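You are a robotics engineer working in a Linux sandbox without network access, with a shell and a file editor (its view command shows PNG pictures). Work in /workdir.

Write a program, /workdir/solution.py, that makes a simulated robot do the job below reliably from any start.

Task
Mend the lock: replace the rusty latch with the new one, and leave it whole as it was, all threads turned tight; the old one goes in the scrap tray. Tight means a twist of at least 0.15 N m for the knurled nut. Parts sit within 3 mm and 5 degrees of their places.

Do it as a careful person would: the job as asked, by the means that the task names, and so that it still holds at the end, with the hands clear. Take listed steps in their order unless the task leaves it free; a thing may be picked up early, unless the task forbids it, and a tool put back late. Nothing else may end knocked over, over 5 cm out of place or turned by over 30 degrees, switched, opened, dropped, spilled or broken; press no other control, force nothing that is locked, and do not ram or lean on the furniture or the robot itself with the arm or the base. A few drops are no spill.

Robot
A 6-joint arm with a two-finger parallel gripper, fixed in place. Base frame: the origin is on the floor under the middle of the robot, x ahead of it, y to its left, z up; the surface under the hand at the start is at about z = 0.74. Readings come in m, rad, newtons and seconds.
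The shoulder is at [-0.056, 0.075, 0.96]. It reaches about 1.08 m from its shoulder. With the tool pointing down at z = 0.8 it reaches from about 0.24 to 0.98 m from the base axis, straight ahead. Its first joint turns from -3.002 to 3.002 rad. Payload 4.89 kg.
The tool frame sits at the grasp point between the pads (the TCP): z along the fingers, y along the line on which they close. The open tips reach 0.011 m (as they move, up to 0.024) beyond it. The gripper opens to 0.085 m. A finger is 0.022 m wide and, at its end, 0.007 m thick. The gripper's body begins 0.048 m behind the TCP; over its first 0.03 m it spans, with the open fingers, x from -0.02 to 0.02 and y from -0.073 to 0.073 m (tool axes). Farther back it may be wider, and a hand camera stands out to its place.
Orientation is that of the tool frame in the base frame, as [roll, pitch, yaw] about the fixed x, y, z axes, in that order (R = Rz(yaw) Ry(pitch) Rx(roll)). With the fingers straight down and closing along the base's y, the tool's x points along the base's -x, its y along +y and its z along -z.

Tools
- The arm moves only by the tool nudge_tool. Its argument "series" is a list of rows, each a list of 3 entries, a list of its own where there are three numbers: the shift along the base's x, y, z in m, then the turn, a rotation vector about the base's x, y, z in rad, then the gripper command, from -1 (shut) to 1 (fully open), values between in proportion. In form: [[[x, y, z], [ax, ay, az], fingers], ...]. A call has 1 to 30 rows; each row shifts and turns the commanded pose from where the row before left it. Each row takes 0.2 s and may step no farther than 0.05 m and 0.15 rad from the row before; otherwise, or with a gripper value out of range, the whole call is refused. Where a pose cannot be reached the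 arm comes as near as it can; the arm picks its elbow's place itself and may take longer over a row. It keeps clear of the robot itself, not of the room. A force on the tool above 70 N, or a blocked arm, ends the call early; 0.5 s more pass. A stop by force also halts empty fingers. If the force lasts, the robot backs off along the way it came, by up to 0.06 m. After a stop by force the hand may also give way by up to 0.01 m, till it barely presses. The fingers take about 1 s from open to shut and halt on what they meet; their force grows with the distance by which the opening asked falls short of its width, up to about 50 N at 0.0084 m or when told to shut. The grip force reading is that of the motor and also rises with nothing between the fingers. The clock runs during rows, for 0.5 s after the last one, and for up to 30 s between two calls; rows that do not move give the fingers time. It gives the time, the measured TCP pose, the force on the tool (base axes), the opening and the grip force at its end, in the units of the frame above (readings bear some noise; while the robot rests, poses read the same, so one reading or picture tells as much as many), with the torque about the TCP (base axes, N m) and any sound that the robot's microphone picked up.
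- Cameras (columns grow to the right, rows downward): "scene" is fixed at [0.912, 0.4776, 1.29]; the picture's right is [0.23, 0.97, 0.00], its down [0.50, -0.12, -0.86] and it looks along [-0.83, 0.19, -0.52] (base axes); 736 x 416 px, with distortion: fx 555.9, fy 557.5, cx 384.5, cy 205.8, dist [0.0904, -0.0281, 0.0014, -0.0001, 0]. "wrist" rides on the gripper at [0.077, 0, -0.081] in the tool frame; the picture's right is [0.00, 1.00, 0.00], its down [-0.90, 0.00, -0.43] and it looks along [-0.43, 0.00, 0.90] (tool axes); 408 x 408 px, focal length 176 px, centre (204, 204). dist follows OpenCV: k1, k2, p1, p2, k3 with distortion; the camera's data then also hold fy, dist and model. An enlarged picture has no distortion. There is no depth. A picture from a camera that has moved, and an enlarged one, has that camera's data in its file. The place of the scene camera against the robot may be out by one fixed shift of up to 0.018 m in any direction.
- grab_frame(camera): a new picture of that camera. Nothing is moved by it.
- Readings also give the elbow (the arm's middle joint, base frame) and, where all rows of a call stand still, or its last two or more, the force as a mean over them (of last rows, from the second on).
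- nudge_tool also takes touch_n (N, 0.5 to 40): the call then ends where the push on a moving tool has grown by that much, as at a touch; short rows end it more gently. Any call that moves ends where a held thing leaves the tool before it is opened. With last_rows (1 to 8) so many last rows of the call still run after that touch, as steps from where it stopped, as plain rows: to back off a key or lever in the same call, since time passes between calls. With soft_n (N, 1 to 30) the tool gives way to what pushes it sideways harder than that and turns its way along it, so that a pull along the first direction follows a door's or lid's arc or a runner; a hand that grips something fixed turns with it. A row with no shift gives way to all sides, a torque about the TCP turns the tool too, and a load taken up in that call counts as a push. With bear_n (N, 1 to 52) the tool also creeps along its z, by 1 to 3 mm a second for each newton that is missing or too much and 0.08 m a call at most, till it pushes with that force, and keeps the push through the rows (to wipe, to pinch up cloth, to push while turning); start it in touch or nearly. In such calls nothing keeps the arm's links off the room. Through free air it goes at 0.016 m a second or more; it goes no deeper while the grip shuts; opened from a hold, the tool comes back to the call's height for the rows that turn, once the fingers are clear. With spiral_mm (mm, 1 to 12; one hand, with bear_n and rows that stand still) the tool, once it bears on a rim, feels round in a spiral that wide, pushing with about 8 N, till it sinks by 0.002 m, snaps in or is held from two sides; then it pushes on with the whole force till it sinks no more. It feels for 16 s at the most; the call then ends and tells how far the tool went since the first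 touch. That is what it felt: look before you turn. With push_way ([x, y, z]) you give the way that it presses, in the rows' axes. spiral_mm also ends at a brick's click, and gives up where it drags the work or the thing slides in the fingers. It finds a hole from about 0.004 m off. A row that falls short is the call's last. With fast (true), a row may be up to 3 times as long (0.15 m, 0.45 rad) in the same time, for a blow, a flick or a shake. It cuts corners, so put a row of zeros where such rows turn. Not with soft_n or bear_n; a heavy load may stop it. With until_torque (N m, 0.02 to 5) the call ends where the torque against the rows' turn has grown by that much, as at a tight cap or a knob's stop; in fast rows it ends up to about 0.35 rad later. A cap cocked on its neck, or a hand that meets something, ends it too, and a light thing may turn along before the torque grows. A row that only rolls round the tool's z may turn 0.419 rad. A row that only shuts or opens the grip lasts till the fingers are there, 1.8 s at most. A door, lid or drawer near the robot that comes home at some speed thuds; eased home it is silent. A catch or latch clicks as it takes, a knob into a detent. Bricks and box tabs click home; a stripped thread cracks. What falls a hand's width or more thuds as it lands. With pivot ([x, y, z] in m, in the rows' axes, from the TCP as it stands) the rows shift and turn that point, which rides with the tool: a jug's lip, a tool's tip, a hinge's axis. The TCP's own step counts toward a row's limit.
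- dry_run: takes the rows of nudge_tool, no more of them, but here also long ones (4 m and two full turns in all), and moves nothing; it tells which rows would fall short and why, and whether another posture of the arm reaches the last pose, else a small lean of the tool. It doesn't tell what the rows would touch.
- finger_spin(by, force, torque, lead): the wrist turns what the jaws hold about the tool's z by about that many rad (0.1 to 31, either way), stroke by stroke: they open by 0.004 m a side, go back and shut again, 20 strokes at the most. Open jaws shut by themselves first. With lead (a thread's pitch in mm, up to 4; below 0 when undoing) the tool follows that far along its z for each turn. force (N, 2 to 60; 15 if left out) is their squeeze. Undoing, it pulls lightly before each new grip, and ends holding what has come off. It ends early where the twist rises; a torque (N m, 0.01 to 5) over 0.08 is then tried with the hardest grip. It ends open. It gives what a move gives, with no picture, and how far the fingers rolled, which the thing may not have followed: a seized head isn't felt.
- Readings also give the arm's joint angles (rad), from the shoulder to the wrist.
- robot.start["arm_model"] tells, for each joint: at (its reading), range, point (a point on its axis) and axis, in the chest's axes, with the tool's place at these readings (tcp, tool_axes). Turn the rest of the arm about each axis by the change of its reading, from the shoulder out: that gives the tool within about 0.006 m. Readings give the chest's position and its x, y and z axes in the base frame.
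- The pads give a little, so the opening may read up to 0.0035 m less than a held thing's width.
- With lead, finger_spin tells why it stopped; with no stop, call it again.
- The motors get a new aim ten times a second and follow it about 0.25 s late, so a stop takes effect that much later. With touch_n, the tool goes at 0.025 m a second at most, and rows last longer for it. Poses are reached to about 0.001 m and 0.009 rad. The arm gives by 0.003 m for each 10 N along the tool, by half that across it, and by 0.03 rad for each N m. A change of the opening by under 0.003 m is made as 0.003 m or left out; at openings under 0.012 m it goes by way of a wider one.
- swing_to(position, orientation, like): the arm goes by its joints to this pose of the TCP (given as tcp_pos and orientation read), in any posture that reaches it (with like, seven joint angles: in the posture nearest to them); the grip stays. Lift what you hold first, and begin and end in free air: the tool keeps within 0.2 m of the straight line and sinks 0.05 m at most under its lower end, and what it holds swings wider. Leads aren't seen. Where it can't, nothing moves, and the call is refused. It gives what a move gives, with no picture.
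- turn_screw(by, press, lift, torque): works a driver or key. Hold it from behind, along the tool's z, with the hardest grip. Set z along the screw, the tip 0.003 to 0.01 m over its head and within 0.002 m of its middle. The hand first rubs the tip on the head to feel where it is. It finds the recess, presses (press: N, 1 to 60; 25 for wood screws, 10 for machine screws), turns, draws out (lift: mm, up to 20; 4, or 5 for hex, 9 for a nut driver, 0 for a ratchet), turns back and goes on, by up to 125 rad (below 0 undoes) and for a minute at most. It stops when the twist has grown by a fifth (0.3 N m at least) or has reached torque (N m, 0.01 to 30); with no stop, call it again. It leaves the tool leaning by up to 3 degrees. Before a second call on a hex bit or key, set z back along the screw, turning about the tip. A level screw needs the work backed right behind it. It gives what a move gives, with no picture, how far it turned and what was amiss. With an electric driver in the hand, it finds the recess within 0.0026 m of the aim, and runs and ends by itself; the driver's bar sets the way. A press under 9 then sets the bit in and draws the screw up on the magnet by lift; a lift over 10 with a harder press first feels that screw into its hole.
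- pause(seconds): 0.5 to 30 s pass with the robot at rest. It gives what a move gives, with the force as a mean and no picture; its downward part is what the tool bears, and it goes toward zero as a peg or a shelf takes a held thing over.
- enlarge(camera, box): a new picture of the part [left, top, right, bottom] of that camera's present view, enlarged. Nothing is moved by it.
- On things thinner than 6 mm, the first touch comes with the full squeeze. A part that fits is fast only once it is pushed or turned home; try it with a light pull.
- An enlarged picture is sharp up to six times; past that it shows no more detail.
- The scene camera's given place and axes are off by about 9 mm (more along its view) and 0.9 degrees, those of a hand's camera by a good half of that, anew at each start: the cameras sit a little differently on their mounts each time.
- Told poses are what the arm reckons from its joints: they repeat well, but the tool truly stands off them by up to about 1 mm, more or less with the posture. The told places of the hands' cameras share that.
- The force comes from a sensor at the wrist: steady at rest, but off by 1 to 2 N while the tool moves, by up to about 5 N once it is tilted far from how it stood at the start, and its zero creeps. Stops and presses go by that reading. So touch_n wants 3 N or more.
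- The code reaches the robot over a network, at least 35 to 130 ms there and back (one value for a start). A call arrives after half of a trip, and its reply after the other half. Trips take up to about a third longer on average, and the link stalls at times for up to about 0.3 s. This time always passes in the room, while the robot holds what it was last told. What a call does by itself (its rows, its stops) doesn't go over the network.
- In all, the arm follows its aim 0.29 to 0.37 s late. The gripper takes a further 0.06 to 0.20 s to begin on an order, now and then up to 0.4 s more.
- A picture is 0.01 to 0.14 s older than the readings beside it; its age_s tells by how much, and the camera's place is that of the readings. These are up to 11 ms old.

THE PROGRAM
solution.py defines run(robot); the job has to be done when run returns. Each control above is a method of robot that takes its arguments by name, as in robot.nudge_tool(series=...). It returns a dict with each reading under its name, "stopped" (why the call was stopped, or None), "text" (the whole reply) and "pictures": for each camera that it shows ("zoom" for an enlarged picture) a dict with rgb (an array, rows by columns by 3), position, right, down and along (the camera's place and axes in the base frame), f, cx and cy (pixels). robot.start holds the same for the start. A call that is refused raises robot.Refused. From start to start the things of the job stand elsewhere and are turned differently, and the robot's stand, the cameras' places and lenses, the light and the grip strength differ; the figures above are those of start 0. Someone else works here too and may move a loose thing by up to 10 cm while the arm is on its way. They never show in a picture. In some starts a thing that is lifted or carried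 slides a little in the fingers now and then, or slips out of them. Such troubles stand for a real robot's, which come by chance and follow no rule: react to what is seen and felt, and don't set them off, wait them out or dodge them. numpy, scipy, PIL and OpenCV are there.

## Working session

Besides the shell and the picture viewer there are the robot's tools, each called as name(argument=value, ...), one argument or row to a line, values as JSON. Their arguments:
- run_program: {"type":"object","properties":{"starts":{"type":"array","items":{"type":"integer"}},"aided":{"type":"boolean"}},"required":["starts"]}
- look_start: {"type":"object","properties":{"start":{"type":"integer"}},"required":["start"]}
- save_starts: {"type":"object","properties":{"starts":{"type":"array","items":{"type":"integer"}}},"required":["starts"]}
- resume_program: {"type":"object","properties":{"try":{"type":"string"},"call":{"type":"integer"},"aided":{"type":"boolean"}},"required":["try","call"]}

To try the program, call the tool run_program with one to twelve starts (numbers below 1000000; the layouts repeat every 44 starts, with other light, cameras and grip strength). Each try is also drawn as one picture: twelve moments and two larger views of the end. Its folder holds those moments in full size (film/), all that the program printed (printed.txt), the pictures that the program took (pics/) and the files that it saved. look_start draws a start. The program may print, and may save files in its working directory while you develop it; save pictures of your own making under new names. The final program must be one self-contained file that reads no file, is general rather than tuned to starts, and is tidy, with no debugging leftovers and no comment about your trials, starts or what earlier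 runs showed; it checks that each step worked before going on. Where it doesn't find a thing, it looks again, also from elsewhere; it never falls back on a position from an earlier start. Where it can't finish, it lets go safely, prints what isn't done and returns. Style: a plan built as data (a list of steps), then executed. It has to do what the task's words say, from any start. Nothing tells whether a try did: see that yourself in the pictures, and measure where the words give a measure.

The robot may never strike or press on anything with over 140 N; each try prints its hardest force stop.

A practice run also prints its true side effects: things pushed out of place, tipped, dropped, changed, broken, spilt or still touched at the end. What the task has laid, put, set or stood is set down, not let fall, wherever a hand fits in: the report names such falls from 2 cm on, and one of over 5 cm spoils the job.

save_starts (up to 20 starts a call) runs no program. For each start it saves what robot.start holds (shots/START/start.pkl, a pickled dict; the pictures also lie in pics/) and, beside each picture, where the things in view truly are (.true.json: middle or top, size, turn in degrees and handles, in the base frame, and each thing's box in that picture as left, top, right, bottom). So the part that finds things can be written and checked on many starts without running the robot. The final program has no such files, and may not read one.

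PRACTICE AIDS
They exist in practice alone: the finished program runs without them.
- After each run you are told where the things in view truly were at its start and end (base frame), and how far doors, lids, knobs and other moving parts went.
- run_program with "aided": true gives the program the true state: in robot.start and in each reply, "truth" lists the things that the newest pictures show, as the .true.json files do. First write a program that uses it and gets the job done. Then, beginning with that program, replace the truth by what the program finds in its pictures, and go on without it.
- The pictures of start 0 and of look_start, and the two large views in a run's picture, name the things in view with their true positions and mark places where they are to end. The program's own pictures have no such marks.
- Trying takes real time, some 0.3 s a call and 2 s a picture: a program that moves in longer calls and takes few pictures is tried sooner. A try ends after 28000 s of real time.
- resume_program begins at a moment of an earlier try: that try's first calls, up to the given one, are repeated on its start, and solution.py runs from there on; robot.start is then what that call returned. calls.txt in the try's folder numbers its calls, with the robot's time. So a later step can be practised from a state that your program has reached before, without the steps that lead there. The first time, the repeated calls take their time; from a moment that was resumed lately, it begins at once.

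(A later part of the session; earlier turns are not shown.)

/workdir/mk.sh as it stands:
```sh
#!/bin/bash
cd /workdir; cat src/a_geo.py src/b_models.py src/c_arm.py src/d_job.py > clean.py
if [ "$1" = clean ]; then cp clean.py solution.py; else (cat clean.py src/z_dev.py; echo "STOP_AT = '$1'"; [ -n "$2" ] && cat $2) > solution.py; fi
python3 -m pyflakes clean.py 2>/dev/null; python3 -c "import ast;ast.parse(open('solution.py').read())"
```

```bash
cd /workdir; cat src/b_models.py
```

```text
COVER = (60.0, 43.0)                        # mm: half its length and width
STUDS = [(-47.1, -28.1), (44.1, -3.1)]      # from the middle of the cover
KNOB = (-6.0, -5.8)
PLATE = 3.0                                 # thickness of the cover
CASE_HEIGHT = 42.0                          # underside of the cover, over the bench
LATCH_SEAT = (20.9, 19.1, -20.7)


def nut_shape(x=0.0, y=0.0, z=0.0):
    """Knurled head, the collar under it, and the bore."""
    return [disc(x, y, 11.15, z + 3, z + 13, 'steel', 'rim'),
            disc(x, y, 6.8, z, z + 3, 'steel', 'rim'),
            disc(x, y, 2.6, z, z + 13, 'steel', 'hole')]


def cover_shape(low=0.0):
    x, y = COVER
    return [box(-x, x, -y, y, low, PLATE, 'dark'), disc(*KNOB, 12.9, PLATE, 23.2, 'brass')]


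def lock_shape():
    return cover_shape(-22.5) + nut_shape(*STUDS[0], PLATE) + nut_shape(*STUDS[1], PLATE)


def latch_shape(tint):
    """Tail plate, shank, spring, collar and bevelled head, which points along x."""
    return [box(-55.2, -49.5, -10.8, 10.8, 0, 12.7, tint),
            box(-49.5, 24, -4.9, 4.9, 0, 10.6, tint),
            box(-42, -13.5, -7.5, 7.5, 0, 14, tint, None),
            box(-13.5, -11.4, -7.9, 7.9, 0, 14.7, tint),
            Prism([(24, -10.9), (43.1, -10.9), (55.2, 8.1), (55.2, 10.9), (24, 10.9)], 0, 16.7, tint)]


def tray_shape():
    corners = [(80, 44), (74, 50), (-74, 50), (-80, 44)]
    return [Prism(corners + [(-x, -y) for x, y in corners], 8, 22, 'red')]


def gripper_shape(opening):
    """Boxes round the pads, the fingers and the palm, in the frame of the hand."""
    half = opening / MM / 2 - 0.5
    tip = -np.interp(opening, [0.022, 0.04, 0.06, 0.085], [23.7, 22.3, 18.6, 10.8])
    shape = [box(-21, 21, -15, 15, 52, 70, 'dark', None)]
    for side in (-1, 1):
        shape += [box(-11, 11, side * half, side * (half + 9), tip, tip + 38, 'dark', None),
                  box(-9, 9, side * (half + 8), side * (half + 17), tip + 4, tip + 38, 'dark', None),
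                  box(-21, 21, side * min(half, 9), side * 90, tip + 30, 70, 'dark', None)]
    return shape


# ---------------------------------------------------------------- pictures

BENCH_COLOUR = np.array([0.85, 1.14, 1.01])


def ramp(values, low, high):
    return np.clip((values - low) / (high - low), 0, 1)


def sample(image, pixels):
    pixels = pixels.astype(np.float32)
    return cv2.remap(image, pixels[..., 0], pixels[..., 1], cv2.INTER_LINEAR, borderMode=cv2.BORDER_REPLICATE)


def colour_cast(rgb):
    """The camera's gain in each colour, judged by the green bench."""
    colours = rgb.reshape(-1, 3).astype(float) + 1
    red, green, blue = colours.T
    bench = colours[(green > 1.2 * red) & (green > 0.95 * blue) & (green > 70) & (green < 245)]
    if len(bench) < 500:
        return np.ones(3)
    return np.median(bench / bench.mean(1, keepdims=True), 0) / BENCH_COLOUR


class View:
    """A picture, the camera that took it, and how well each pixel matches the tints of the models."""

    def __init__(self, picture, cast, mount=np.zeros(6)):
        self.rgb = picture['rgb'].astype(np.float32)
        self.told = np.eye(4)
        self.told[:3] = np.array([picture[key] for key in ('right', 'down', 'along', 'position')]).T
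        self.told[:3, :3] = Rotation.from_matrix(self.told[:3, :3]).as_matrix()
        self.camera = self.told @ twist(mount)
        self.focal = np.array([picture['f'], picture.get('fy', picture['f'])])
        self.centre = np.array([picture['cx'], picture['cy']]) - 0.5
        self.distortion = picture.get('dist', [0, 0])[:2]
        self.hand = None
        self.clear = np.zeros(self.rgb.shape[:2], np.float32)
        self.clear[3:-3, 3:-3] = 1
        smooth = cv2.GaussianBlur(self.rgb, (0, 0), 0.7) / cast.astype(np.float32)
        total = smooth.sum(2)
        red, green, blue = smooth.transpose(2, 0, 1) / (total + 20)
        grey = 1 - ramp(np.maximum(np.abs(green - red), 0.7 * (red - blue)), 0.04, 0.085)
        dim = np.interp(total, [200, 420, 560], [1, 0.75, 0]).astype(np.float32)
        glare = np.interp(total, [350, 550, 700], [0.15, 0.065, 0.03]).astype(np.float32)    # bright brass is pale
        yellow = (np.minimum(red, green) - blue) / glare
        self.tints = {
            'dark': grey * dim,
            'steel': np.minimum(grey, 1 - ramp(0.7 * (blue - red), 0.04, 0.085)) * ramp(total, 130, 280),
            'brass': ramp(yellow, 0.75, 1.25) * ramp(2 * green - red - blue, -0.01, 0.02),
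            'rust': ramp(red - green, 0.08, 0.16) * ramp(green - blue - 0.12 * (red - green), -0.01, 0.02),
            'red': ramp(red - green, 0.15, 0.25),
            'bench': ramp(green - red, 0.04, 0.08)}

    def pixels(self, points, camera=None):
        local = moved(np.linalg.inv(self.camera if camera is None else camera), points)
        flat = local[..., :2] / np.maximum(local[..., 2:], 1e-3)
        square = np.minimum(np.sum(flat ** 2, -1, keepdims=True), 1.5)
        k1, k2 = self.distortion
        return np.clip(flat * (1 + k1 * square + k2 * square ** 2) * self.focal + self.centre, -2e4, 2e4)

    def blot(self, shape, place):
        """Marks the pixels that a shape covers as showing nothing of use."""
        for prism in shape:
            hull = cv2.convexHull(self.pixels(moved(place, prism.corners)).astype(np.int32))
            cv2.fillConvexPoly(self.clear, hull, 0)
            cv2.polylines(self.clear, [hull], True, 0, 5)

    def from_above(self, tint, xs, ys, z):
        """A map of a tint on a level plane: 1 where it is, -1 where it is not, 0 where unseen."""
        pixels = self.pixels(np.stack(np.meshgrid(xs, ys, [z], indexing='ij'), -1)[:, :, 0])
        return (2 * sample(self.tints[tint], pixels) - 1) * sample(self.clear, pixels)


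# ---------------------------------------------------------------- searching

def landmarks(shape):
    """Points on a shape's top faces (positive weights) and just beside them (negative ones)."""
    marks = []
    for tint in {prism.tint for prism in shape}:
        on, beside = [], []
        for prism in shape:
            if prism.tint != tint or prism.edges not in ('outline', 'rim'):
                continue
            top = (prism.others[:, 2] > 0.5)
            points, out = prism.points[top], prism.faces[top]
            every = max(1, len(points) // 20)
            inner = np.vstack([(points - 2.5 * MM * out)[::every], ((points + points.mean(0)) / 2)[::2 * every]])
            outer = (points + 5 * MM * out)[::every]
            on += [p for p in inner if not any(q.spans(p) and q.offsets[-2] > p[2] for q in shape)]
            beside += [p for p in outer if not any(q.spans(p) and q.tint == tint for q in shape)]
        marks += [(p, tint, 1 / len(on)) for p in on] + [(p, tint, -1 / len(beside)) for p in beside]
    scale = sum(abs(weight) for _, _, weight in marks)
    return [(point, tint, weight / scale) for point, tint, weight in marks]


def search(view, shape, middle, radius, z, period, cell=2 * MM, count=3):
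    """The level poses at height z that best match a shape's tints, as (score, pose), best first."""
    marks = landmarks(shape)
    pad = int(max(np.hypot(*point[:2]) for point, _, _ in marks) / cell) + 2
    size = 2 * int(radius / cell) + 1
    steps = (np.arange(size + 2 * pad) - pad - size // 2) * cell
    maps = {key: view.from_above(key[0], middle[0] + steps, middle[1] + steps, z + key[1])
            for key in {(tint, round(point[2], 3)) for point, tint, _ in marks}}
    best, best_yaw = np.full((size, size), -1.0), np.zeros((size, size))
    for yaw in np.arange(0, max(period, 0.01), np.pi / 36):
        score, turn = np.zeros((size, size), np.float32), pose(yaw=yaw)
        for point, tint, weight in marks:
            i, j = pad + np.rint(moved(turn, point)[:2] / cell).astype(int)
            score += weight * maps[tint, round(point[2], 3)][i:i + size, j:j + size]
        best_yaw[score > best] = yaw
        best = np.maximum(best, score)
    found, apart = [], int(0.02 / cell)
    for _ in range(count):
        i, j = np.unravel_index(np.argmax(best), best.shape)
        found.append((best[i, j], pose(middle[0] + steps[pad + i], middle[1] + steps[pad + j], z, best_yaw[i, j])))
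        best[max(0, i - apart):i + apart, max(0, j - apart):j + apart] = -1
    return found


# ---------------------------------------------------------------- fitting

@dataclass
class Edges:
    """Points on a model's edges, paired with the edges found near them in a view."""
    view: View
    points: np.ndarray
    pixels: np.ndarray
    normals: np.ndarray     # scaled so that a step in pixels becomes one in mm
    merit: np.ndarray

    def gaps(self, place, camera):
        return np.sum((self.pixels - self.view.pixels(moved(place, self.points), camera)) * self.normals, 1)


@dataclass
class Fit:
    place: np.ndarray
    share: float            # the least share of the model's edges that a view bears out
    evidence: float         # edge points borne out, less those that are not
    mount: np.ndarray


def best_of(fits):
    return max(fits, key=lambda each: each.evidence)


def visible_edges(view, shape, place):
    """Rows of (point, tangent, way out, tint) for the model's edges that the view can show."""
    eye = moved(np.linalg.inv(place), view.camera[:3, 3])
    for prism in shape:
        if prism.edges is None:
            continue
        points, tangents, out = prism.seen_edges(eye)
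        beside = points + 0.7 * MM * out
        keep = np.ones(len(points), bool)
        for other in shape:
            if other is not prism and other.edges != 'hole':
                keep &= other.entry(eye, points) > 1
                if other.tint == prism.tint and prism.edges == 'outline':
                    keep &= np.isinf(other.entry(eye, beside))
        if keep.any():
            keep &= sample(view.clear, view.pixels(moved(place, points))[None])[0] > 0.99
        if keep.any():
            yield points[keep], tangents[keep], out[keep], prism.tint


def match_edges(view, shape, place, reach):
    """Looks up to reach mm across each edge for a sharp change, best one where the tint ends."""
    columns = [(np.zeros((0, 3)), np.zeros((0, 2)), np.zeros((0, 2)), np.zeros(0))]
    for points, tangents, out, tint in visible_edges(view, shape, place):
        at = view.pixels(moved(place, points))
        along = unit(view.pixels(moved(place, points + MM * tangents)) - at)
        across = view.pixels(moved(place, points + MM * out)) - at
        across -= along * np.sum(across * along, 1, keepdims=True)
        scale, across = np.linalg.norm(across, axis=1), unit(across)
        span = max(2.5, reach * np.median(scale))
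        steps = np.arange(-np.ceil(span) - 4, np.ceil(span) + 4.1, 0.5)
        lines = at[:, None] + steps[:, None] * across[:, None]
        colour = sum(sample(view.rgb, lines + k * along[:, None]) for k in (-1.5, 0, 1.5)) / 3
        tinted = sample(view.tints[tint], lines)
        slope = np.linalg.norm(colour[:, 10:-6] - colour[:, 6:-10], axis=2)
        fall = (tinted[:, :-16] + tinted[:, 4:-12] - tinted[:, 12:-4] - tinted[:, 16:]) / 2
        steps = steps[8:-8]
        peak = np.zeros(slope.shape, bool)
        peak[:, 1:-1] = (slope[:, 1:-1] >= slope[:, :-2]) & (slope[:, 1:-1] > slope[:, 2:])
        merit = peak * slope / (slope + 20) * np.clip(0.35 + fall, 0, 1) * sample(view.clear, lines[:, 8:-8])
        best = np.clip(np.argmax(merit * np.exp(-0.5 * (steps / span) ** 2), 1), 1, len(steps) - 2)
        rows = np.arange(len(at))
        before, top, after = (slope[rows, best + k] for k in (-1, 0, 1))
        shift = steps[best] + 0.25 * np.clip((before - after) / np.minimum(before - 2 * top + after, -1e-6), -1, 1)
        columns.append((points, at + shift[:, None] * across, across / scale[:, None], merit[rows, best]))
    return Edges(view, *(np.concatenate(column) for column in zip(*columns)))


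def fit(views, shape, guess, spread, reach=5.0, pivot=None, mount=()):
    """Moves a shape from a guess till its edges lie on those in the views.

    spread says how far it may plausibly shift and turn, in its own frame or that of a pivot.
    If the camera's mount is given, that is fitted too, and spread has six more entries for it.
    """
    pivot = guess if pivot is None else pivot
    hung = np.linalg.inv(pivot) @ guess
    state = np.r_[np.zeros(6), mount] / spread

    def place(state):
        return pivot @ twist((state * spread)[:6]) @ hung

    def camera(state, view):
        return view.told @ twist((state * spread)[6:]) if len(mount) else view.camera

    def gaps(state, matches):
        return [m.gaps(place(state), camera(state, m.view)) for m in matches]

    for reach in np.r_[reach, np.geomspace(reach, 0.8, 5)]:
        for view in views:
            view.camera = camera(state, view)
        matches = [match_edges(view, shape, place(state), reach) for view in views]
        merit = np.concatenate([m.merit for m in matches])
        start, now = state.copy(), np.concatenate(gaps(state, matches))
        slopes = np.array([np.concatenate(gaps(state + 0.01 * step, matches)) - now
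                           for step in np.eye(len(state))]).T / 0.01
        for width in reach * np.array([0.6, 0.4, 0.3, 0.25, 0.25, 0.25]):
            weights = 0.3 * merit / (width ** 2 + (now + slopes @ (state - start)) ** 2)
            weighted = slopes.T * weights
            state = np.linalg.solve(weighted @ slopes + np.eye(len(state)), weighted @ (slopes @ start - now))
    support = [(np.abs(gap) < np.maximum(0.6, 0.9 * np.linalg.norm(m.normals, axis=1))) * ramp(m.merit, 0.08, 0.25)
               for m, gap in zip(matches, gaps(state, matches))]
    return Fit(place(state), min(each.sum() / max(len(each), 25) for each in support),
               np.sum(2 * np.concatenate(support) - 1), (state * spread)[6:])
```

```bash
cd /workdir; cat src/c_arm.py
```

```text
# ---------------------------------------------------------------- the arm

CAMERA_IN_HAND = pose(-0.077, 0, 0.082, np.pi / 2) @ twist([0, 0, 0, np.radians(154.5), 0, 0])
FINGERTIPS = np.array([0, 0, -0.024])       # in the frame of the hand
WRIST_HEIGHT = 0.242                        # of the wrist's axes over the TCP
REACH = 0.9             # from the first joint's axis, with the fingers down
STILL = (np.zeros(3), np.zeros(3))


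class Trouble(Exception):
    """A step went wrong; it may be tried again."""


class Dropped(Trouble):
    """What the fingers held has left them."""


class Arm:
    """Moves the hand and takes pictures with its camera."""

    def __init__(self, robot):
        self.robot, self.reading = robot, robot.start
        self.fingers = 1.0
        self.cast = colour_cast(robot.start['pictures']['wrist']['rgb'])
        self.lens = View(robot.start['pictures']['wrist'], self.cast)
        self.mount = np.zeros(6)

    @property
    def hand(self):
        return hand_pose(self.reading)

    @property
    def height(self):
        return self.reading['tcp_pos'][2]

    @property
    def opening(self):
        return self.reading['gripper_width']

    def call(self, control, **arguments):
        """Uses a control that moves the arm, and gives the reason for its stop, if any."""
        self.reading = control(**arguments)
        stopped = self.reading['stopped'] or ''
        if 'left the tool' in stopped:
            raise Dropped('it left the fingers')
        return stopped

    def follow(self, steps, **options):
        """Runs (shift, turn) steps; tells whether they ended at a touch."""
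        rows = [[list(map(float, shift)), list(map(float, turn)), self.fingers] for shift, turn in steps]
        for first in range(0, len(rows), 30):
            stopped = self.call(self.robot.nudge_tool, series=rows[first:first + 30], **options)
            if 'as much as was asked' in stopped:
                return True
            if stopped:
                raise Trouble('the arm was stopped: ' + stopped)
        return False

    def set_opening(self, opening):
        self.fingers = float(np.clip(opening / 0.085 * 2 - 1, -1, 1))
        self.follow([STILL])

    def reaches(self, point):
        return np.linalg.norm(point[:2] - self.robot.start['arm_model']['point'][0][:2]) < REACH

    def move(self, goal):
        """Glides to a pose, on a way bowed towards the robot, without winding up the wrist."""
        hand, joints = self.hand, self.reading['joint angles']
        way = goal[:3, 3] - hand[:3, 3]
        facing = joints[0] + nearest_angle(bearing(goal[:3, 3]) - bearing(hand[:3, 3]), 0)
        first, last = nearest_angle(yaw_of(hand), joints[0] - joints[-1]), nearest_angle(yaw_of(goal), facing)
        tilt = lean_of(goal) - lean_of(hand)
        count = int(1.5 * max(np.linalg.norm(way) / 0.035, abs(last - first) / 0.12, np.linalg.norm(tilt) / 0.05)) + 1
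        share = np.linspace(0, 1, count + 1)[:, None]
        share = share ** 2 * (3 - 2 * share)
        bow = -0.15 * np.linalg.norm(way[:2]) * heading(bearing(goal[:3, 3]))
        shifts = np.diff(share * way + np.sin(np.pi * share) * bow, axis=0)
        attitudes = (Rotation.from_rotvec((first + share * (last - first)) * UP)
                     * Rotation.from_rotvec(lean_of(hand) + share * tilt))
        self.follow(list(zip(shifts, (attitudes[1:] * attitudes[:-1].inv()).as_rotvec())) + [STILL])

    def hover(self, goal):
        """Moves straight over a pose and takes on its attitude, at the present height."""
        self.move(pose(z=self.height - goal[2, 3]) @ goal)

    def travel(self, point, yaw):
        """Goes to a point, fingers down, by the higher of the two ends' levels."""
        goal = pose(*point, yaw)
        self.rise(point[2])
        self.hover(goal)
        if self.height > point[2] + 3 * MM:
            self.move(goal)

    def rise(self, z):
        """Goes straight up to height z, if it is lower; it starts slowly."""
        way = z - self.height
        if way > 3 * MM:
            count = int(np.sqrt(way / (1.5 * MM)) + way / 0.03) + 1
            self.follow([(way * step * UP, STILL[1]) for step in np.diff(np.linspace(0, 1, count + 1) ** 2)])

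    def draw_out(self, way):
        """Pulls straight up, gently; tells whether nothing held against it."""
        return not self.follow([(3 * MM * UP, STILL[1])] * int(way / (3 * MM)), touch_n=20)

    def lower(self, z, beyond=0.0):
        """Feels its way straight down to height z, or beyond it; gives how far over z it ended."""
        for _ in range(3):
            before = self.height
            way = before - z + beyond
            slow = min(way, beyond + 6 * MM)
            steps = []
            for length, stride in ((way - slow, 4 * MM), (slow, 1.2 * MM)):
                count = int(np.ceil(length / stride))
                steps += [(-length / count * UP, STILL[1]) for _ in range(count)]
            touched = self.follow(steps, touch_n=4)
            if not touched or self.height < z + 2.5 * MM or before - self.height < 1.5 * MM:
                break
        return self.height - z

    def align(self, goal, tolerance):
        """Brings the fingertips over those of a pose, going by the camera's place, the finest reading.

        The big joints move in steps of a millimetre or so, so the last bit is done by the wrist.
        """
        for slack in tolerance * 1.17 ** np.arange(9):
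            hand = self.look().hand
            error = (moved(goal, FINGERTIPS) - moved(hand, FINGERTIPS)) * [1, 1, 0]
            turn = nearest_angle(yaw_of(goal) - yaw_of(hand), 0)
            if np.linalg.norm(error) < slack and abs(turn) < 10 * slack:
                return
            if np.linalg.norm(error) > 0.02 or abs(turn) > 0.1:
                break
            lean = np.cross(error, UP) / WRIST_HEIGHT if np.linalg.norm(error) < 1.2 * MM else 0
            self.follow([(error, lean + turn * UP), STILL])
        raise Trouble('the hand is not where it was sent')

    def tighten(self, torque):
        """Grips hard and turns clockwise, bit by bit, up to a torque; gives the most that it felt."""
        self.call(self.robot.pause, seconds=0.5)
        zero, felt = self.reading['wrist_torque'][2], [0.0]
        self.set_opening(0)
        while max(felt) < torque and len(felt) < 16:
            self.follow([(STILL[0], -0.06 * UP), STILL, STILL])
            felt.append(self.reading['wrist_torque'][2] - zero)
        return max(felt)

    def look(self, shape=None, place=None):
        """A view from the wrist camera, enlarged round a shape if one is given."""
        if shape is None:
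            picture = self.robot.grab_frame(camera='wrist')['pictures']['wrist']
        else:
            camera = self.hand @ CAMERA_IN_HAND @ twist(self.mount)
            corners = self.lens.pixels(corners_of(shape, place), camera)
            limit = self.lens.clear.shape[0]
            margin = 0.016 * self.lens.focal[0] / np.linalg.norm(place[:3, 3] - camera[:3, 3])
            size = int(np.clip(np.ptp(corners, axis=0).max() + 2 * margin, limit / 6, limit))
            left, top = (int(v) for v in np.clip((corners.min(0) + corners.max(0) - size) / 2, 0, limit - size))
            picture = self.robot.enlarge(camera='wrist', box=[left, top, left + size, top + size])['pictures']['zoom']
        view = View(picture, self.cast, self.mount)
        view.hand = view.told @ np.linalg.inv(CAMERA_IN_HAND)
        view.blot(gripper_shape(self.opening), view.hand)
        return view
```

```bash
cd /workdir; sed -n 1,290p src/d_job.py
```

```text
# ---------------------------------------------------------------- the parts

BENCH = 0.74
PITCH = 0.8             # mm, of the studs' thread
BORNE_OUT = 0.6         # share of a model's edges that a picture has to show
ASKEW = 0.15            # a part that tilts more in the fingers is set down and taken anew

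LOOSE = [0.01, 0.01, 0.01, 0.06, 0.06, 0.1]                 # spreads: shifts, then turns
HELD_ROUND = [0.005, 0.001, 0.004, 0.005, 0.05, 0.03]
HELD_FLAT = [0.005, 0.0002, 0.004, 0.005, 0.05, 0.0015]
UNCALIBRATED = [0.02, 0.02, 0.0005, 0.002, 0.002, 0.1] + [0.006] * 3 + [0.01] * 3


@dataclass(eq=False)
class Part:
    name: str
    shape: list
    period: float               # the turn after which it looks the same (0: it is round)
    ways: tuple = ((0, 0),)     # roll and yaw, in degrees, of the ways in which it can lie
    grip: tuple = (0, 0, 0)     # mm: the middle of what the fingers close on
    round_grip: bool = False
    width: float = 0.0          # the opening that holds it
    depth: float = 0.0          # how far the fingertips go past the grip's middle
    room: float = 0.12          # radius of free bench that it and the fingers need
    entry: float = 0.0          # its height over its seat where it meets its guides
    proof: float = BORNE_OUT    # share of its edges that tells it from other things
    place: np.ndarray = None    # where it was last seen
    seat: np.ndarray = None     # where it belongs in the lock
    misses: int = 0             # grips that failed
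    blocks: int = 0             # times that it did not go into its seat

    def middle(self, place=None):
        return moved(self.place if place is None else place, np.array(self.grip) * MM)

    def lowest(self, place):
        return corners_of(self.shape, place)[:, 2].min()

    def slope(self):
        """The sine of the angle by which the part is off lying on one of its sides."""
        return np.sqrt(max(0, 1 - np.max(self.place[2, :3] ** 2)))

    def laid(self, attitude, point):
        """The pose with an attitude that rests on the level of a point, centred over it."""
        centre = corners_of(self.shape, attitude)
        return pose(*(point[:2] - (centre.min(0) + centre.max(0))[:2] / 2), point[2] - self.lowest(attitude)) @ attitude

    def fit_loose(self, views, start, reach):
        """Fits the part to views, and goes on from there while it turns out to lean more."""
        for _ in range(3):
            found = fit(views, self.shape, start, LOOSE, reach)
            if tilt_of(np.linalg.inv(start) @ found.place) < 0.12:
                break
            start = found.place
        return found

    def best_fit(self, views, guess, reach):
        """Fits the part to views, from a guess and from each way in which it could lie there."""
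        for _ in range(3):
            corners = corners_of(self.shape, guess)
            point = np.r_[(corners.min(0) + corners.max(0))[:2] / 2, corners[:, 2].min()]
            starts = [guess] + [self.laid(pose(yaw=yaw_of(guess) + yaw) @ turned(x=roll), point)
                                for roll, yaw in np.radians(self.ways)]
            found = best_of(self.fit_loose(views, start, reach) for start in starts)
            if found.share < 0.5 or np.abs(corners_of(self.shape, found.place) - corners).max() < reach * MM:
                break
            guess = found.place
        return found

    def gripped(self, place):
        """What becomes of a pose in the hand once the pads have centred and squared the part."""
        middle, across = self.middle(place), place[1, :3]
        face = across * ([1, 1, 0] if self.round_grip else np.abs(across) == np.abs(across).max())
        square = turned(*turn_between(place[:3, :3] @ unit(face), np.array([0, 1, 0])))
        return pose(middle[0], 0, middle[2]) @ square @ pose(*-middle) @ place

    def fit_held(self, view, in_hand):
        """Fits the part to a view of it in the fingers, where the pads leave it little play."""
        guess, spread = self.gripped(in_hand), HELD_ROUND if self.round_grip else HELD_FLAT
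        pivot = view.hand @ pose(*self.middle(guess))
        return best_of(fit([view], self.shape, view.hand @ guess, spread, reach, pivot) for reach in (5.0, 1.5))

    def sits_well(self, in_hand):
        """Whether it is level in the fingers and, if it is to be spun, on their axis."""
        if self.period:
            return tilt_of(in_hand) < ASKEW
        return tilt_of(in_hand) < ASKEW / 2 and abs(in_hand[0, 3]) < 2.2 * MM

    def is_at(self, seat, slack=2.5 * MM):
        offset = np.linalg.inv(seat) @ self.place
        askew = max(abs(yaw_of(offset)), tilt_of(offset)) if self.period else tilt_of(offset) / 2
        return np.linalg.norm(offset[:2, 3]) < slack and abs(offset[2, 3]) < slack + MM / 2 and askew < 0.06


def nut_part():
    ways = [(0, 0), (180, 0)] + [(90, yaw) for yaw in range(0, 360, 30)]
    return Part('nut', nut_shape(), 0, ways, (0, 0, 8), round_grip=True,
                width=0.021, depth=0.0058, room=0.055, entry=0.006, proof=0.72)


def cover_part():
    return Part('cover', cover_shape(), 2 * np.pi, [(0, 0), (0, 180)], (*KNOB, 13), round_grip=True,
                width=0.026, depth=0.0075, room=0.1, entry=0.008)


def latch_part(name, tint):
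    ways = [(roll, yaw) for roll in (0, 90, 180, 270) for yaw in (0, 180)]
    return Part(name, latch_shape(tint), 2 * np.pi, ways, (5.5, 0, 5.4),
                width=0.01, depth=0.0035, room=0.08, entry=0.021)


# ---------------------------------------------------------------- the job

HIGH = 1.05             # the hand is over everything on the bench
LOOK = BENCH + 0.11     # height of the TCP for a close look
CLEAR = BENCH + 0.071   # a part is carried with its underside this high, just over the lock
CASE_OPENING = 0.015    # there is no more room for the fingers beside the latch
LEANS = np.array([[-0.72, -0.52, 0], [0.72, 0.87, 0]])      # how far the hand can lean, close to the bench
ASIDES = [(0, 0), (0, -0.6), (0, 0.6), (0.8, 0), (-0.8, 0), (0, 0), (0.8, -0.8), (0.8, 0.8), (-0.8, 0.8), (-0.8, -0.8)]
SNUG, AIMED_AT, TIGHT = 0.25, 0.29, 0.19                    # N m: spun on, tightened, the least that will do


class Job:
    """What is known of the scene, and the steps that the plan is made of."""

    def __init__(self, robot):
        self.robot, self.arm = robot, Arm(robot)
        self.lock = Part('lock', lock_shape(), 2 * np.pi, [(0, 180)])
        self.tray = Part('scrap tray', tray_shape(), np.pi)
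        self.cover, self.nuts = cover_part(), [nut_part() for _ in STUDS]
        self.rusty, self.new = latch_part('rusty latch', 'rust'), latch_part('new latch', 'brass')
        self.spots = self.free = None       # points of the bench and the free radius round each
        self.held = self.in_hand = None     # the part in the fingers and its pose in the hand

    # ---- finding things

    def look(self, part=None, place=None):
        """A view, enlarged round a part if one is given; anything else that is held is left out."""
        view = self.arm.look(part.shape, place) if part else self.arm.look()
        if self.held and self.held is not part:
            view.blot(self.held.shape, view.hand @ self.in_hand)
        return view

    def overlook(self, point, z=HIGH):
        """Puts the camera over a point, as far as the arm reaches."""
        target = np.clip(np.hypot(*point[:2]) + 0.03, 0.35, 0.85) * heading(bearing(point))
        self.arm.travel(target + z * UP, bearing(point))

    def lookouts(self):
        """Points round the lock from over which the bench can be seen."""
        middle = self.lock.place[:3, 3]
        out, left = heading(bearing(middle)), heading(bearing(middle) + np.pi / 2)
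        return [middle - near * out + side * left for near, side in
                ((0.18, 0.2), (0.18, -0.15), (0, 0), (0.35, 0), (0, 0.35), (0, -0.35), (0.35, 0.4), (0.35, -0.4))]

    def spot(self, part, middle, radius, levels):
        """Looks for a part round a point, from where the hand is; tells whether it is there."""
        view = self.look()
        for other in self.nuts:
            if part in self.nuts and other is not part:
                view.blot(other.shape, other.place)
        cell = max(2 * MM, radius / 130)
        hits = [hit for z in levels for hit in search(view, part.shape, middle, radius, z, part.period, cell)]
        for score, guess in sorted(hits, key=lambda hit: -hit[0])[:6]:
            if score < 0.25:
                break
            close = self.look(part, guess)
            found = part.best_fit([close], guess, 8)
            if found.share > part.proof and self.confirm(part, found.place, close):
                return True
        return False

    def confirm(self, part, place, view):
        """Takes a second view from nearer the robot, which tells a part from a picture of one."""
        here = self.arm.hand
        self.arm.move(pose(*-0.04 * heading(bearing(here[:3, 3]))) @ here)
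        found = part.best_fit([view, self.look(part, place)], place, 8)
        if found.share < part.proof or not -0.02 < part.lowest(found.place) - BENCH < 0.06:
            self.arm.move(here)
            return False
        part.place = found.place
        return True

    def seek(self, part):
        """Looks for a part near its last place, then from higher up, then all over the bench."""
        views = [(point, HIGH, 0.35, [BENCH]) for point in self.lookouts()]
        if part.place is not None:
            levels = BENCH + np.array([0, 0.021, 0.045])        # bench, lock case, cover
            views[:0] = [(part.place[:3, 3], BENCH + z, z, levels) for z in (0.15, 0.24)]
        if not self.held:
            self.arm.set_opening(0.085)
        for point, z, radius, levels in views:
            self.overlook(point, z)
            if self.spot(part, point, radius, levels):
                return
        raise Trouble(f'the {part.name} is nowhere to be seen')

    def locate(self, part):
        """Measures where and how a part lies from two close views, or else as a search finds it."""
        arm = self.arm
        for _ in range(3):
            point, yaw, views = part.middle(), self.hand_yaw(part), []
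            point[2] = max(LOOK, point[2] + 0.05, self.carrying_height() if self.held else 0)
            if not self.held and arm.opening < 0.05:
                arm.rise(point[2])
                arm.set_opening(0.06)
            aside = point + 0.045 * heading(yaw)
            for stand in (aside if arm.reaches(aside) else point - 0.045 * heading(bearing(point)), point):
                arm.travel(stand, yaw)
                views.append(self.look(part, part.place))
            found = part.best_fit(views, part.place, 5)
            if found.share > part.proof:
                part.place = found.place
                return
            self.seek(part)

    def on_stud(self, part):
        return part in self.nuts and any(part.is_at(nut.seat @ pose(z=3 * MM), 4 * MM) for nut in self.nuts)

    def in_tray(self, part):
        ends = moved(np.linalg.inv(self.tray.place) @ part.place, [[-0.05, 0, 0.007], [0.05, 0, 0.007]])
        return np.all(np.abs(ends) < [0.074, 0.044, 0.02])

    def free_spot(self, part, room):
        """A point of bare bench near the lock, on the robot's side."""
        middle, free = self.lock.place[:3, 3], self.free
        for other in (self.tray, self.cover, self.rusty, self.new, *self.nuts):
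            if other is not part:
                free = np.minimum(free, np.linalg.norm(self.spots - other.place[:2, 3], axis=1) - other.room + 0.025)
        cost = np.linalg.norm(self.spots - (middle - 0.1 * heading(bearing(middle)))[:2], axis=1)
        if part in self.nuts:       # not where bigger parts will be carried over them
            for end in (self.tray.place[:3, 3], self.new.place[:3, 3], self.free_spot(self.cover, self.cover.room)):
                way = np.linspace(middle[:2], end[:2], 12)
                cost += 2 * np.maximum(0.11 - np.linalg.norm(self.spots[:, None] - way, axis=2).min(1), 0)
        return np.r_[self.spots[np.argmin(cost + 20 * np.maximum(room - free, 0))], BENCH]

    # ---- taking parts

    def off_case(self, part):
        """The direction straight out from the case's wall to a nut that has fallen beside it; else zero."""
        local = moved(np.linalg.inv(self.lock.place), part.middle())
        gaps = np.abs(local[:2]) - np.array(COVER) * MM
        axis = np.argmax(gaps)
        return self.lock.place[:3, axis] * np.sign(local[axis]) * (part in self.nuts and 0 < gaps[axis] < 0.055)

    def hand_yaw(self, part):
        """The hand's yaw for a part: camera towards the robot, and able to reach the seat too."""
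        facing, out = bearing(part.place[:3, 3]), self.off_case(part)
        tipped = part.round_grip and ASKEW < tilt_of(part.place) < np.pi - ASKEW
        if out.any() and part.misses % 2 == tipped:     # the fingers close along the wall
            return nearest_angle(bearing(out), facing, np.pi)
        if tipped:
            return bearing(-part.place[:3, 2])
        if not part.period:
            return facing + (0, np.pi / 3, -np.pi / 3, np.pi / 2)[part.misses % 4]

        def cost(flip):
            twists = [abs(nearest_angle(yaw_of(place) + flip - bearing(place[:3, 3]), 0))
                      for place in (part.place, part.seat) if place is not None]
            return twists[0] + 10 * max(0, max(twists) - 2.6)
        return yaw_of(part.place) + min((0, np.pi), key=cost)

    def grasp(self, part, lean):
        """The pose of the hand that takes a part as it lies. A leaning hand leans across the arm."""
        middle = part.middle()
        yaw = bearing(middle) + np.pi / 2 if lean else self.hand_yaw(part)
        depth = min(part.depth, middle[2] - part.lowest(part.place) - 1.5 * MM - 7 * MM * abs(lean))
        ahead = 4 * MM * heading(yaw) @ self.off_case(part) - 8 * MM * lean
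        return pose(*middle, yaw) @ turned(y=lean) @ pose(ahead, 0, -FINGERTIPS[2] - depth)

    def carrying_height(self):
        return CLEAR - min(self.held.lowest(self.in_hand), FINGERTIPS[2])

    def pick(self, part, lean=0.0):
        """Takes a part as it lies, unscrewing it if need be, and lifts it."""
        if self.held is part:
            return
        arm = self.arm
        self.locate(part)
        goal = self.grasp(part, lean)
        in_case = not part.round_grip and part.is_at(part.seat, 6 * MM)
        if in_case:
            goal[:3, 3] -= 0.7 * MM * self.lock.place[:3, 1]
        arm.set_opening(CASE_OPENING if in_case else part.width + (0.015, 0.007)[part.misses % 2])
        arm.hover(goal)
        if arm.lower(goal[2, 3] + 0.026) < 4 * MM:
            arm.align(goal, 0.45 * MM if in_case else 0.7 * MM)
            arm.lower(goal[2, 3])
        if arm.height > goal[2, 3] + 4 * MM + 0.01 * part.slope():
```

```bash
cd /workdir; sed -n 291,570p src/d_job.py
```

```text
            part.misses += 1
            raise Trouble(f'something is in the way of the fingers at the {part.name}')
        if self.on_stud(part):
            self.unscrew()
            part.place = arm.hand @ np.linalg.inv(goal) @ part.place
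        arm.set_opening(0)
        if abs(arm.opening - part.width) > 4 * MM:
            part.misses += 1
            raise Trouble(f'the fingers did not close on the {part.name}')
        self.held, self.in_hand = part, part.gripped(np.linalg.inv(arm.hand) @ part.place)
        if not arm.draw_out(part.entry + 4 * MM):
            self.release(part)
            raise Trouble(f'the {part.name} is stuck')
        arm.rise(self.carrying_height() + 0.03 * abs(lean))

    def unscrew(self):
        """Spins the nut between the fingers till it comes off its stud."""
        for _ in range(12):
            stopped = self.arm.call(self.robot.finger_spin, by=-31, force=15, torque=1.0, lead=-PITCH)
            if 'come off' in stopped:
                return
            if self.arm.opening < 0.015:
                break
        raise Trouble('the nut does not come off')

    def take(self, part):
        """Takes a part upright. One that has tipped over is righted on the bench, a quarter turn at a time."""
        lean = 0.0
        for _ in range(6):
            self.pick(part, lean)
            if tilt_of(self.in_hand) < ASKEW:
                return
            self.park(part)
            lean = LEANS[0, 1] if part.round_grip and tilt_of(part.place) > 2.5 else 0.0
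        raise Trouble(f'the {part.name} cannot be set upright')

    def inspect(self, part):
        """Measures how the held part sits in the fingers; tells whether it is clearly seen there."""
        if abs(self.arm.opening - part.width) > 6 * MM:
            raise Dropped('it is no longer in the fingers')
        view = self.look(part, self.arm.hand @ self.in_hand)
        found = part.fit_held(view, self.in_hand)
        if found.share > BORNE_OUT:
            self.in_hand = np.linalg.inv(view.hand) @ found.place
        return found.share > BORNE_OUT

    # ---- putting parts

    def release(self, part, opening=None):
        """Opens the fingers round the held part and draws them back."""
        arm = self.arm
        part.place, self.held = arm.hand @ self.in_hand, None
        arm.set_opening(opening or part.width + 0.012)
        arm.follow([(0.004 * arm.hand[:3, 2], STILL[1])] * 6)
        arm.rise(LOOK)

    def righting(self, leans):
        """The lean of the hand, within limits, that best rights the held part; none if it is no use."""
        along, _, up = self.in_hand[:3, :3].T
        if self.held.round_grip:
            wanted = turn_between(up, UP)
            lean = np.clip(wanted, *leans)
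            return lean * (np.linalg.norm(wanted - lean) < 1.95)
        roll, pitch = np.arctan2(up[1], up[2]), np.arctan(along[2] / along[0])
        farther = 1.42 if abs(roll) > 2.5 else 1         # to tip a latch off its back
        return np.clip([roll, pitch, 0], *leans * [farther, 1, 1])

    def put_down(self, part, point, yaw, leans=LEANS):
        """Sets the held part down on a surface, by feel; tells whether that was where it should be."""
        def goal():
            attitude = pose(yaw=yaw) @ turned(*self.righting(leans))
            return part.laid(attitude @ self.in_hand, point) @ np.linalg.inv(self.in_hand)

        self.arm.travel(np.r_[goal()[:2, 3], self.carrying_height()], yaw)
        self.inspect(part)
        self.arm.hover(goal())
        if not -6.5 * MM < self.arm.lower(goal()[2, 3], beyond=8 * MM) < 8 * MM:
            self.arm.rise(self.carrying_height())
            return False
        if abs(lean_of(self.arm.hand)[0]) > 0.9:        # the upper finger draws the latch over as it leaves
            self.arm.set_opening(part.width + 6 * MM)
            self.arm.follow([(3 * MM * heading(bearing(self.arm.hand[:3, 2])), STILL[1])] * 6)
        self.release(part)
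        return True

    def park(self, part):
        """Sets the held part down on a free spot of the bench, and sees how it lies there."""
        tipped = tilt_of(self.in_hand) > ASKEW
        for _ in range(4):
            spot, yaw = self.free_spot(part, 0.11 if tipped else part.room), yaw_of(self.arm.hand)
            if tipped:      # the hand is to lean across the arm
                roll, pitch, _ = np.abs(self.righting(LEANS))
                yaw = nearest_angle(bearing(spot) + np.pi / 2 * (pitch >= roll), yaw, np.pi)
            if self.put_down(part, spot, yaw):
                return self.locate(part)
            self.free = np.minimum(self.free, np.linalg.norm(self.spots - spot[:2], axis=1))
        raise Trouble(f'no place for the {part.name} was found on the bench')

    def offer(self, part, target, entry):
        """Lowers the held part onto a pose in the lock, trying beside it where it is blocked."""
        def goal(x, y):
            if part.period:
                return target @ pose(x * MM, y * MM) @ np.linalg.inv(self.in_hand)
            return pose(*moved(target, [x * MM, y * MM, 0]), bearing(target[:3, 3])) @ pose(*-self.in_hand[:3, 3])

        arm = self.arm
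        for _ in ASIDES:
            aside = ASIDES[part.blocks % len(ASIDES)]
            arm.travel(np.r_[goal(*aside)[:2, 3], self.carrying_height()], yaw_of(goal(*aside)))
            if not self.inspect(part) or not part.sits_well(self.in_hand):
                self.park(part)
                raise Trouble(f'the {part.name} sat askew in the fingers')
            seated = goal(*aside)
            arm.hover(seated)
            if arm.lower(seated[2, 3] + entry + 3 * MM) < 2 * MM:
                arm.align(seated, 0.35 * MM if part.period else 0.55 * MM)
                if arm.lower(seated[2, 3], beyond=4 * MM) < 4 * MM:
                    return
            part.blocks += 1
        self.park(part)
        raise Trouble(f'the {part.name} does not go into its place')

    def recover(self, trouble):
        """Gets the hand clear after a trouble, and notes where a dropped part left it."""
        arm = self.arm
        if isinstance(trouble, Dropped) and self.held:
            part, self.held = self.held, None
            part.place = pose(*arm.hand[:2, 3], BENCH, yaw_of(arm.hand @ self.in_hand))
            arm.call(self.robot.pause, seconds=2)
        if not self.held:
            arm.set_opening(arm.opening + 0.005)
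        arm.rise(self.carrying_height() if self.held else LOOK)

    # ---- the steps

    def find_lock(self):
        level = BENCH + CASE_HEIGHT * MM
        picture = self.robot.grab_frame(camera='scene')['pictures']['scene']
        scene = View(picture, colour_cast(picture['rgb']))
        hints = [place[:3, 3] for _, place in search(scene, self.lock.shape, (0.2, 0), 1.0, level, 2 * np.pi, 4 * MM)]
        for hint in hints + [0.65 * heading(angle) for angle in (0.7, 1.4, 0, -0.7, -1.4)]:
            self.overlook(hint)
            if self.spot(self.lock, hint, 0.35, [level]):
                return
        raise Trouble('the lock is nowhere to be seen')

    def calibrate(self):
        """Views the lock with the hand turned several ways, to learn its pose and the camera's."""
        arm, lock, views = self.arm, self.lock, []
        level = pose(*lock.place[:2, 3], BENCH + CASE_HEIGHT * MM, yaw_of(lock.place))
        for degrees, z, ahead in ((0, 0.2, -0.02), (-45, 0.17, 0.02), (-90, 0.12, 0.035),
                                  (0, 0.12, 0.045), (45, 0.17, 0), (90, 0.12, 0.025)):
            yaw = bearing(level[:3, 3]) + np.radians(degrees)
            arm.travel(np.r_[level[:2, 3], BENCH + z] + ahead * heading(yaw), yaw)
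            views.append(self.look(lock, lock.place))
            found = fit(views, lock.shape, level, UNCALIBRATED, 12, mount=arm.mount)
            lock.place, arm.mount = found.place, found.mount
            level = pose(*lock.place[:2, 3], level[2, 3], yaw_of(lock.place))
        if found.share < BORNE_OUT:
            arm.mount = np.zeros(6)
            self.find_lock()
            raise Trouble('the views of the lock do not agree')
        lock.place = self.cover.seat = self.cover.place = level
        self.rusty.seat = self.new.seat = self.rusty.place = level @ pose(*np.array(LATCH_SEAT) * MM)
        for nut, (x, y) in zip(self.nuts, STUDS):
            nut.seat = nut.place = level @ pose(x * MM, y * MM, PLATE * MM)

    def survey(self):
        """Maps the bare bench, and finds the new latch and the tray."""
        cell = 4 * MM
        xs, ys = (centre + np.arange(-0.5, 0.5, cell) for centre in self.lock.place[:2, 3])
        bare = []
        for point in self.lookouts()[1::-1]:
            self.overlook(point)
            bare.append(self.look().from_above('bench', xs, ys, BENCH))
        free = cv2.distanceTransform((np.max(bare, 0) > 0.2).astype(np.uint8), cv2.DIST_L2, 5) * cell
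        spots = np.stack(np.meshgrid(xs, ys, indexing='ij'), -1)
        handy = np.abs(np.linalg.norm(spots, axis=-1) - 0.62) < 0.27
        self.spots, self.free = spots[handy], free[handy]
        for part in (self.new, self.tray):
            self.seek(part)

    def lay_aside(self, part):
        self.pick(part)
        self.park(part)

    def scrap(self, part):
        if self.held is not part:
            self.locate(part)
            if self.in_tray(part):
                return
        self.pick(part)
        self.locate(self.tray)
        yaw = nearest_angle(yaw_of(self.tray.place), yaw_of(self.arm.hand), np.pi)
        if not self.put_down(part, np.r_[self.tray.place[:2, 3], BENCH + 4 * MM], yaw, np.outer([-1, 1], [0, 0.5, 0])):
            raise Trouble("the tray's floor was not felt")
        self.locate(self.tray)
        self.locate(part)
        if not self.in_tray(part):
            raise Trouble(f'the {part.name} does not lie in the tray')

    def seat(self, part):
        self.take(part)
        self.offer(part, part.seat, part.entry)
        self.release(part, CASE_OPENING if part is self.new else None)
        self.locate(part)
        if not part.is_at(part.seat):
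            raise Trouble(f'the {part.name} is not in its seat')

    def screw_on(self, nut):
        self.take(nut)
        self.offer(nut, nut.seat @ pose(z=nut.entry), 0)
        for _ in range(4):
            if self.arm.call(self.robot.finger_spin, by=31, force=15, torque=SNUG, lead=PITCH):
                break
        torque = self.arm.tighten(AIMED_AT)
        self.release(nut)
        self.locate(nut)
        if torque < TIGHT or not nut.is_at(nut.seat):
            raise Trouble('the nut is not down and tight')

    def withdraw(self):
        """Sets down anything still held and takes the hand away from the work."""
        if self.held:
            self.park(self.held)
        self.arm.rise(HIGH)


def plan(job):
    """The steps in their order: what each does, its routine and the parts that it works on."""
    first, second = job.nuts
    return [
        ('find the lock', job.find_lock),
        ('calibrate the wrist camera', job.calibrate),
        ('find the new latch and the scrap tray', job.survey),
        ('unscrew the first nut and lay it aside', job.lay_aside, first),
        ('unscrew the second nut and lay it aside', job.lay_aside, second),
        ('lift the cover off', job.lay_aside, job.cover),
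        ('put the rusty latch in the scrap tray', job.scrap, job.rusty),
        ('fit the new latch', job.seat, job.new),
        ('put the cover back', job.seat, job.cover),
        ('screw the first nut tight', job.screw_on, first),
        ('screw the second nut tight', job.screw_on, second),
    ]


def attempt(job, what, routine, *parts):
    """Runs a step, again after each trouble; tells whether it worked in the end."""
    trouble = None
    for _ in range(12):
        try:
            if trouble:
                job.recover(trouble)
            routine(*parts)
            return True
        except (Trouble, job.robot.Refused) as error:
            trouble = error
            print(f'Trouble while trying to {what}: {error}')
    return False


def run(robot):
    job = Job(robot)
    steps = plan(job)
    while steps and attempt(job, *steps[0]):
        steps.pop(0)
    attempt(job, 'get the hand clear', job.withdraw)
    if steps:
        print('Not done: ' + '; '.join(step[0] for step in steps) + '.')
    else:
        print('The lock is mended and the rusty latch is in the scrap tray.')
```

```bash
cd /workdir; rm -rf src_v5; cp -r src src_v5; ./mk.sh; awk 'length>120{print FILENAME": "FNR": "length}' src/[a-d]*.py; cat src/z_dev.py | head -95
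```

```text
src/a_geo.py: 103: 122


# ================================================================ development harness
import pickle as _pickle, time as _time, sys as _sys, copy as _copy
_log = open('log.txt', 'w'); _rec = []; _state = {}; _saved = {}
def _L(*a): print(f"{_state.get('t', 0):6.1f}", *a, file=_log, flush=True)
def _P(T): return f"({T[0,3]*1e3:.1f} {T[1,3]*1e3:.1f} {T[2,3]*1e3:.1f} | " + ' '.join(f'{a:.1f}' for a in Rotation.from_matrix(T[:3, :3]).as_euler('xyz', degrees=True)) + ')'
class _Robot:
    def __init__(s, robot): s._r = robot; s.start = dict(robot.start); s.Refused = robot.Refused; s.n = 0
    def __getattr__(s, name):
        def f(**kw):
            r = getattr(s._r, name)(**kw); s.n += 1; _state['t'] = r.get('time', _state.get('t', 0))
            if r.get('pictures') and name in ('grab_frame', 'enlarge'):
                _state['pic'] = len(_rec); _rec.append(dict(call=s.n, pic=next(iter(r['pictures'].values())), truth=r.get('truth'), w=_state.get('w', .085)))
                _state['truth'] = r.get('truth')
            else:
                _state['w'] = r['gripper_width']
                if r['stopped'] or name != 'nudge_tool' or 'touch_n' in kw:
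                    _L('   ', s.n, name, np.round(np.array(r['tcp_pos']) * 1e3, 1), 'w', r['gripper_width'], 'F', r['ft_force'], (r['stopped'] or '')[:70], [l for l in r['text'].split('\n') if l.startswith(('fingers rolled', 'sound', 'heard'))] or '')
            return r
        return f
_fit, _search, _attempt, _run, _Vinit, _look, _best = fit, search, attempt, run, View.__init__, Arm.look, Part.best_fit
def _vinit(s, picture, cast, mount=np.zeros(6)):
    _Vinit(s, picture, cast, mount); s.id = _state.get('pic')
    if s.id is not None: _rec[s.id].update(cast=cast, mount=mount)
View.__init__ = _vinit
_fits = []
def _note(views, who, name, guess, out, extra=''):
    for v in views: _rec[v.id]['clear'] = np.packbits(v.clear > .5)
    _fits.append(dict(ids=[v.id for v in views], who=who, name=name, guess=guess, out=(out.place, out.share, out.mount)))
    tr = [t for t in (_state.get('truth') or []) if name.split()[-1] in t['name'] and name.split()[0] in t['name'] and 'centre' in t]
    tr = min(tr, key=lambda t: np.linalg.norm(t['centre'] - out.place[:3, 3])) if tr else None
    _L(f'  fit#{len(_fits)-1}', who, name, [v.id for v in views][-2:], f'{out.share:.2f}', _P(out.place), extra, f"T{tr['centre']} {tr['yaw']} {tr['tilt']}" if tr else '')
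def fit(views, shape, guess, spread, *a, **k):
    out = _fit(views, shape, guess, spread, *a, **k); who = _sys._getframe(1)
    if who.f_code.co_name == 'calibrate': _note(views, 'calibrate', 'lock', guess, out, f'mount {np.round(out.mount*1e3, 1)}')
    return out
def _bf(s, views, guess, reach):
    out = _best(s, views, guess, reach); _note(views, _sys._getframe(1).f_code.co_name, s.name, guess, out); return out
Part.best_fit = _bf
_held = Part.fit_held
def _fh(s, view, in_hand):
    out = _held(s, view, in_hand); _note([view], 'inspect', s.name, view.hand @ s.gripped(in_hand), out, 'hand ' + _P(np.linalg.inv(view.hand) @ out.place)); return out
Part.fit_held = _fh
def search(view, shape, *a):
    _rec[view.id]['clear'] = np.packbits(view.clear > .5)
    out = _search(view, shape, *a); _L('  search', view.id, ' '.join(f'{s:.2f}@{T[0,3]:.3f},{T[1,3]:.3f}' for s, T in out)); return out
_align = Arm.align
def _al(s, goal, tol):
    E = []
    def lk(*a):
        v = _look(s, *a); _rec[v.id]['pic'] = None; E.append(np.round(np.r_[(moved(goal, FINGERTIPS) - moved(v.hand, FINGERTIPS))[:2], nearest_angle(yaw_of(goal) - yaw_of(v.hand), 0)] * 1e3, 1).tolist()); return v
    s.look = lk
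    try: _align(s, goal, tol)
    finally: del s.look; _L('  align', len(E), E[0], E[-1])
Arm.align = _al
_tighten = Arm.tighten
def _ti(s, t):
    E = []; f0 = s.follow
    def fl(*a, **k):
        r = f0(*a, **k); E.append(s.reading['wrist_torque'][2]); return r
    s.follow = fl
    try: out = _tighten(s, t)
    finally: del s.follow
    _L('  tighten', f'{out:.2f}', E, 'grip', s.reading['grip_force'], 'F', s.reading['ft_force']); return out
Arm.tighten = _ti
class _Stop(Exception): pass
def _parts(j): return [j.lock, j.tray, j.cover, j.rusty, j.new, *j.nuts]
def _save(job, what):
    _saved[what] = dict(call=job.robot.n, places=[(p.place, p.seat) for p in _parts(job)], spots=job.spots, free=job.free, mount=job.arm.mount, fingers=job.arm.fingers, reading={k: v for k, v in job.arm.reading.items() if k != 'pictures'})
    _saved['start'] = job.robot.start
def _restore(robot, folder, what):
    d = _pickle.load(open(f'/workdir/runs/{folder}/data.pkl', 'rb'))['saved']; s = d[what]
    r = _Robot(robot); r.start = d['start']; job = Job(r); job.arm.reading = s['reading']
    for p, (place, seat) in zip(_parts(job), s['places']): p.place, p.seat = place, seat
    job.spots, job.free, job.arm.mount, job.arm.fingers = s['spots'], s['free'], s['mount'], s['fingers']
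    return job
def attempt(job, what, *a):
    _L('STEP', what, f'call {job.robot.n} cpu {_time.process_time():.0f}'); _state['job'] = job; _save(job, what)
    if what == STOP_AT: raise _Stop()
    return _attempt(job, what, *a)
_recover = Job.recover
def _rc(s, t): _L('TROUBLE', t); _recover(s, t)
Job.recover = _rc
def scenario(robot): _run(_Robot(robot))
def run(robot):
    try: scenario(robot)
    except _Stop: pass
    finally:
        _pickle.dump(dict(rec=_rec, fits=_fits, saved=_saved), open('data.pkl', 'wb'))
```

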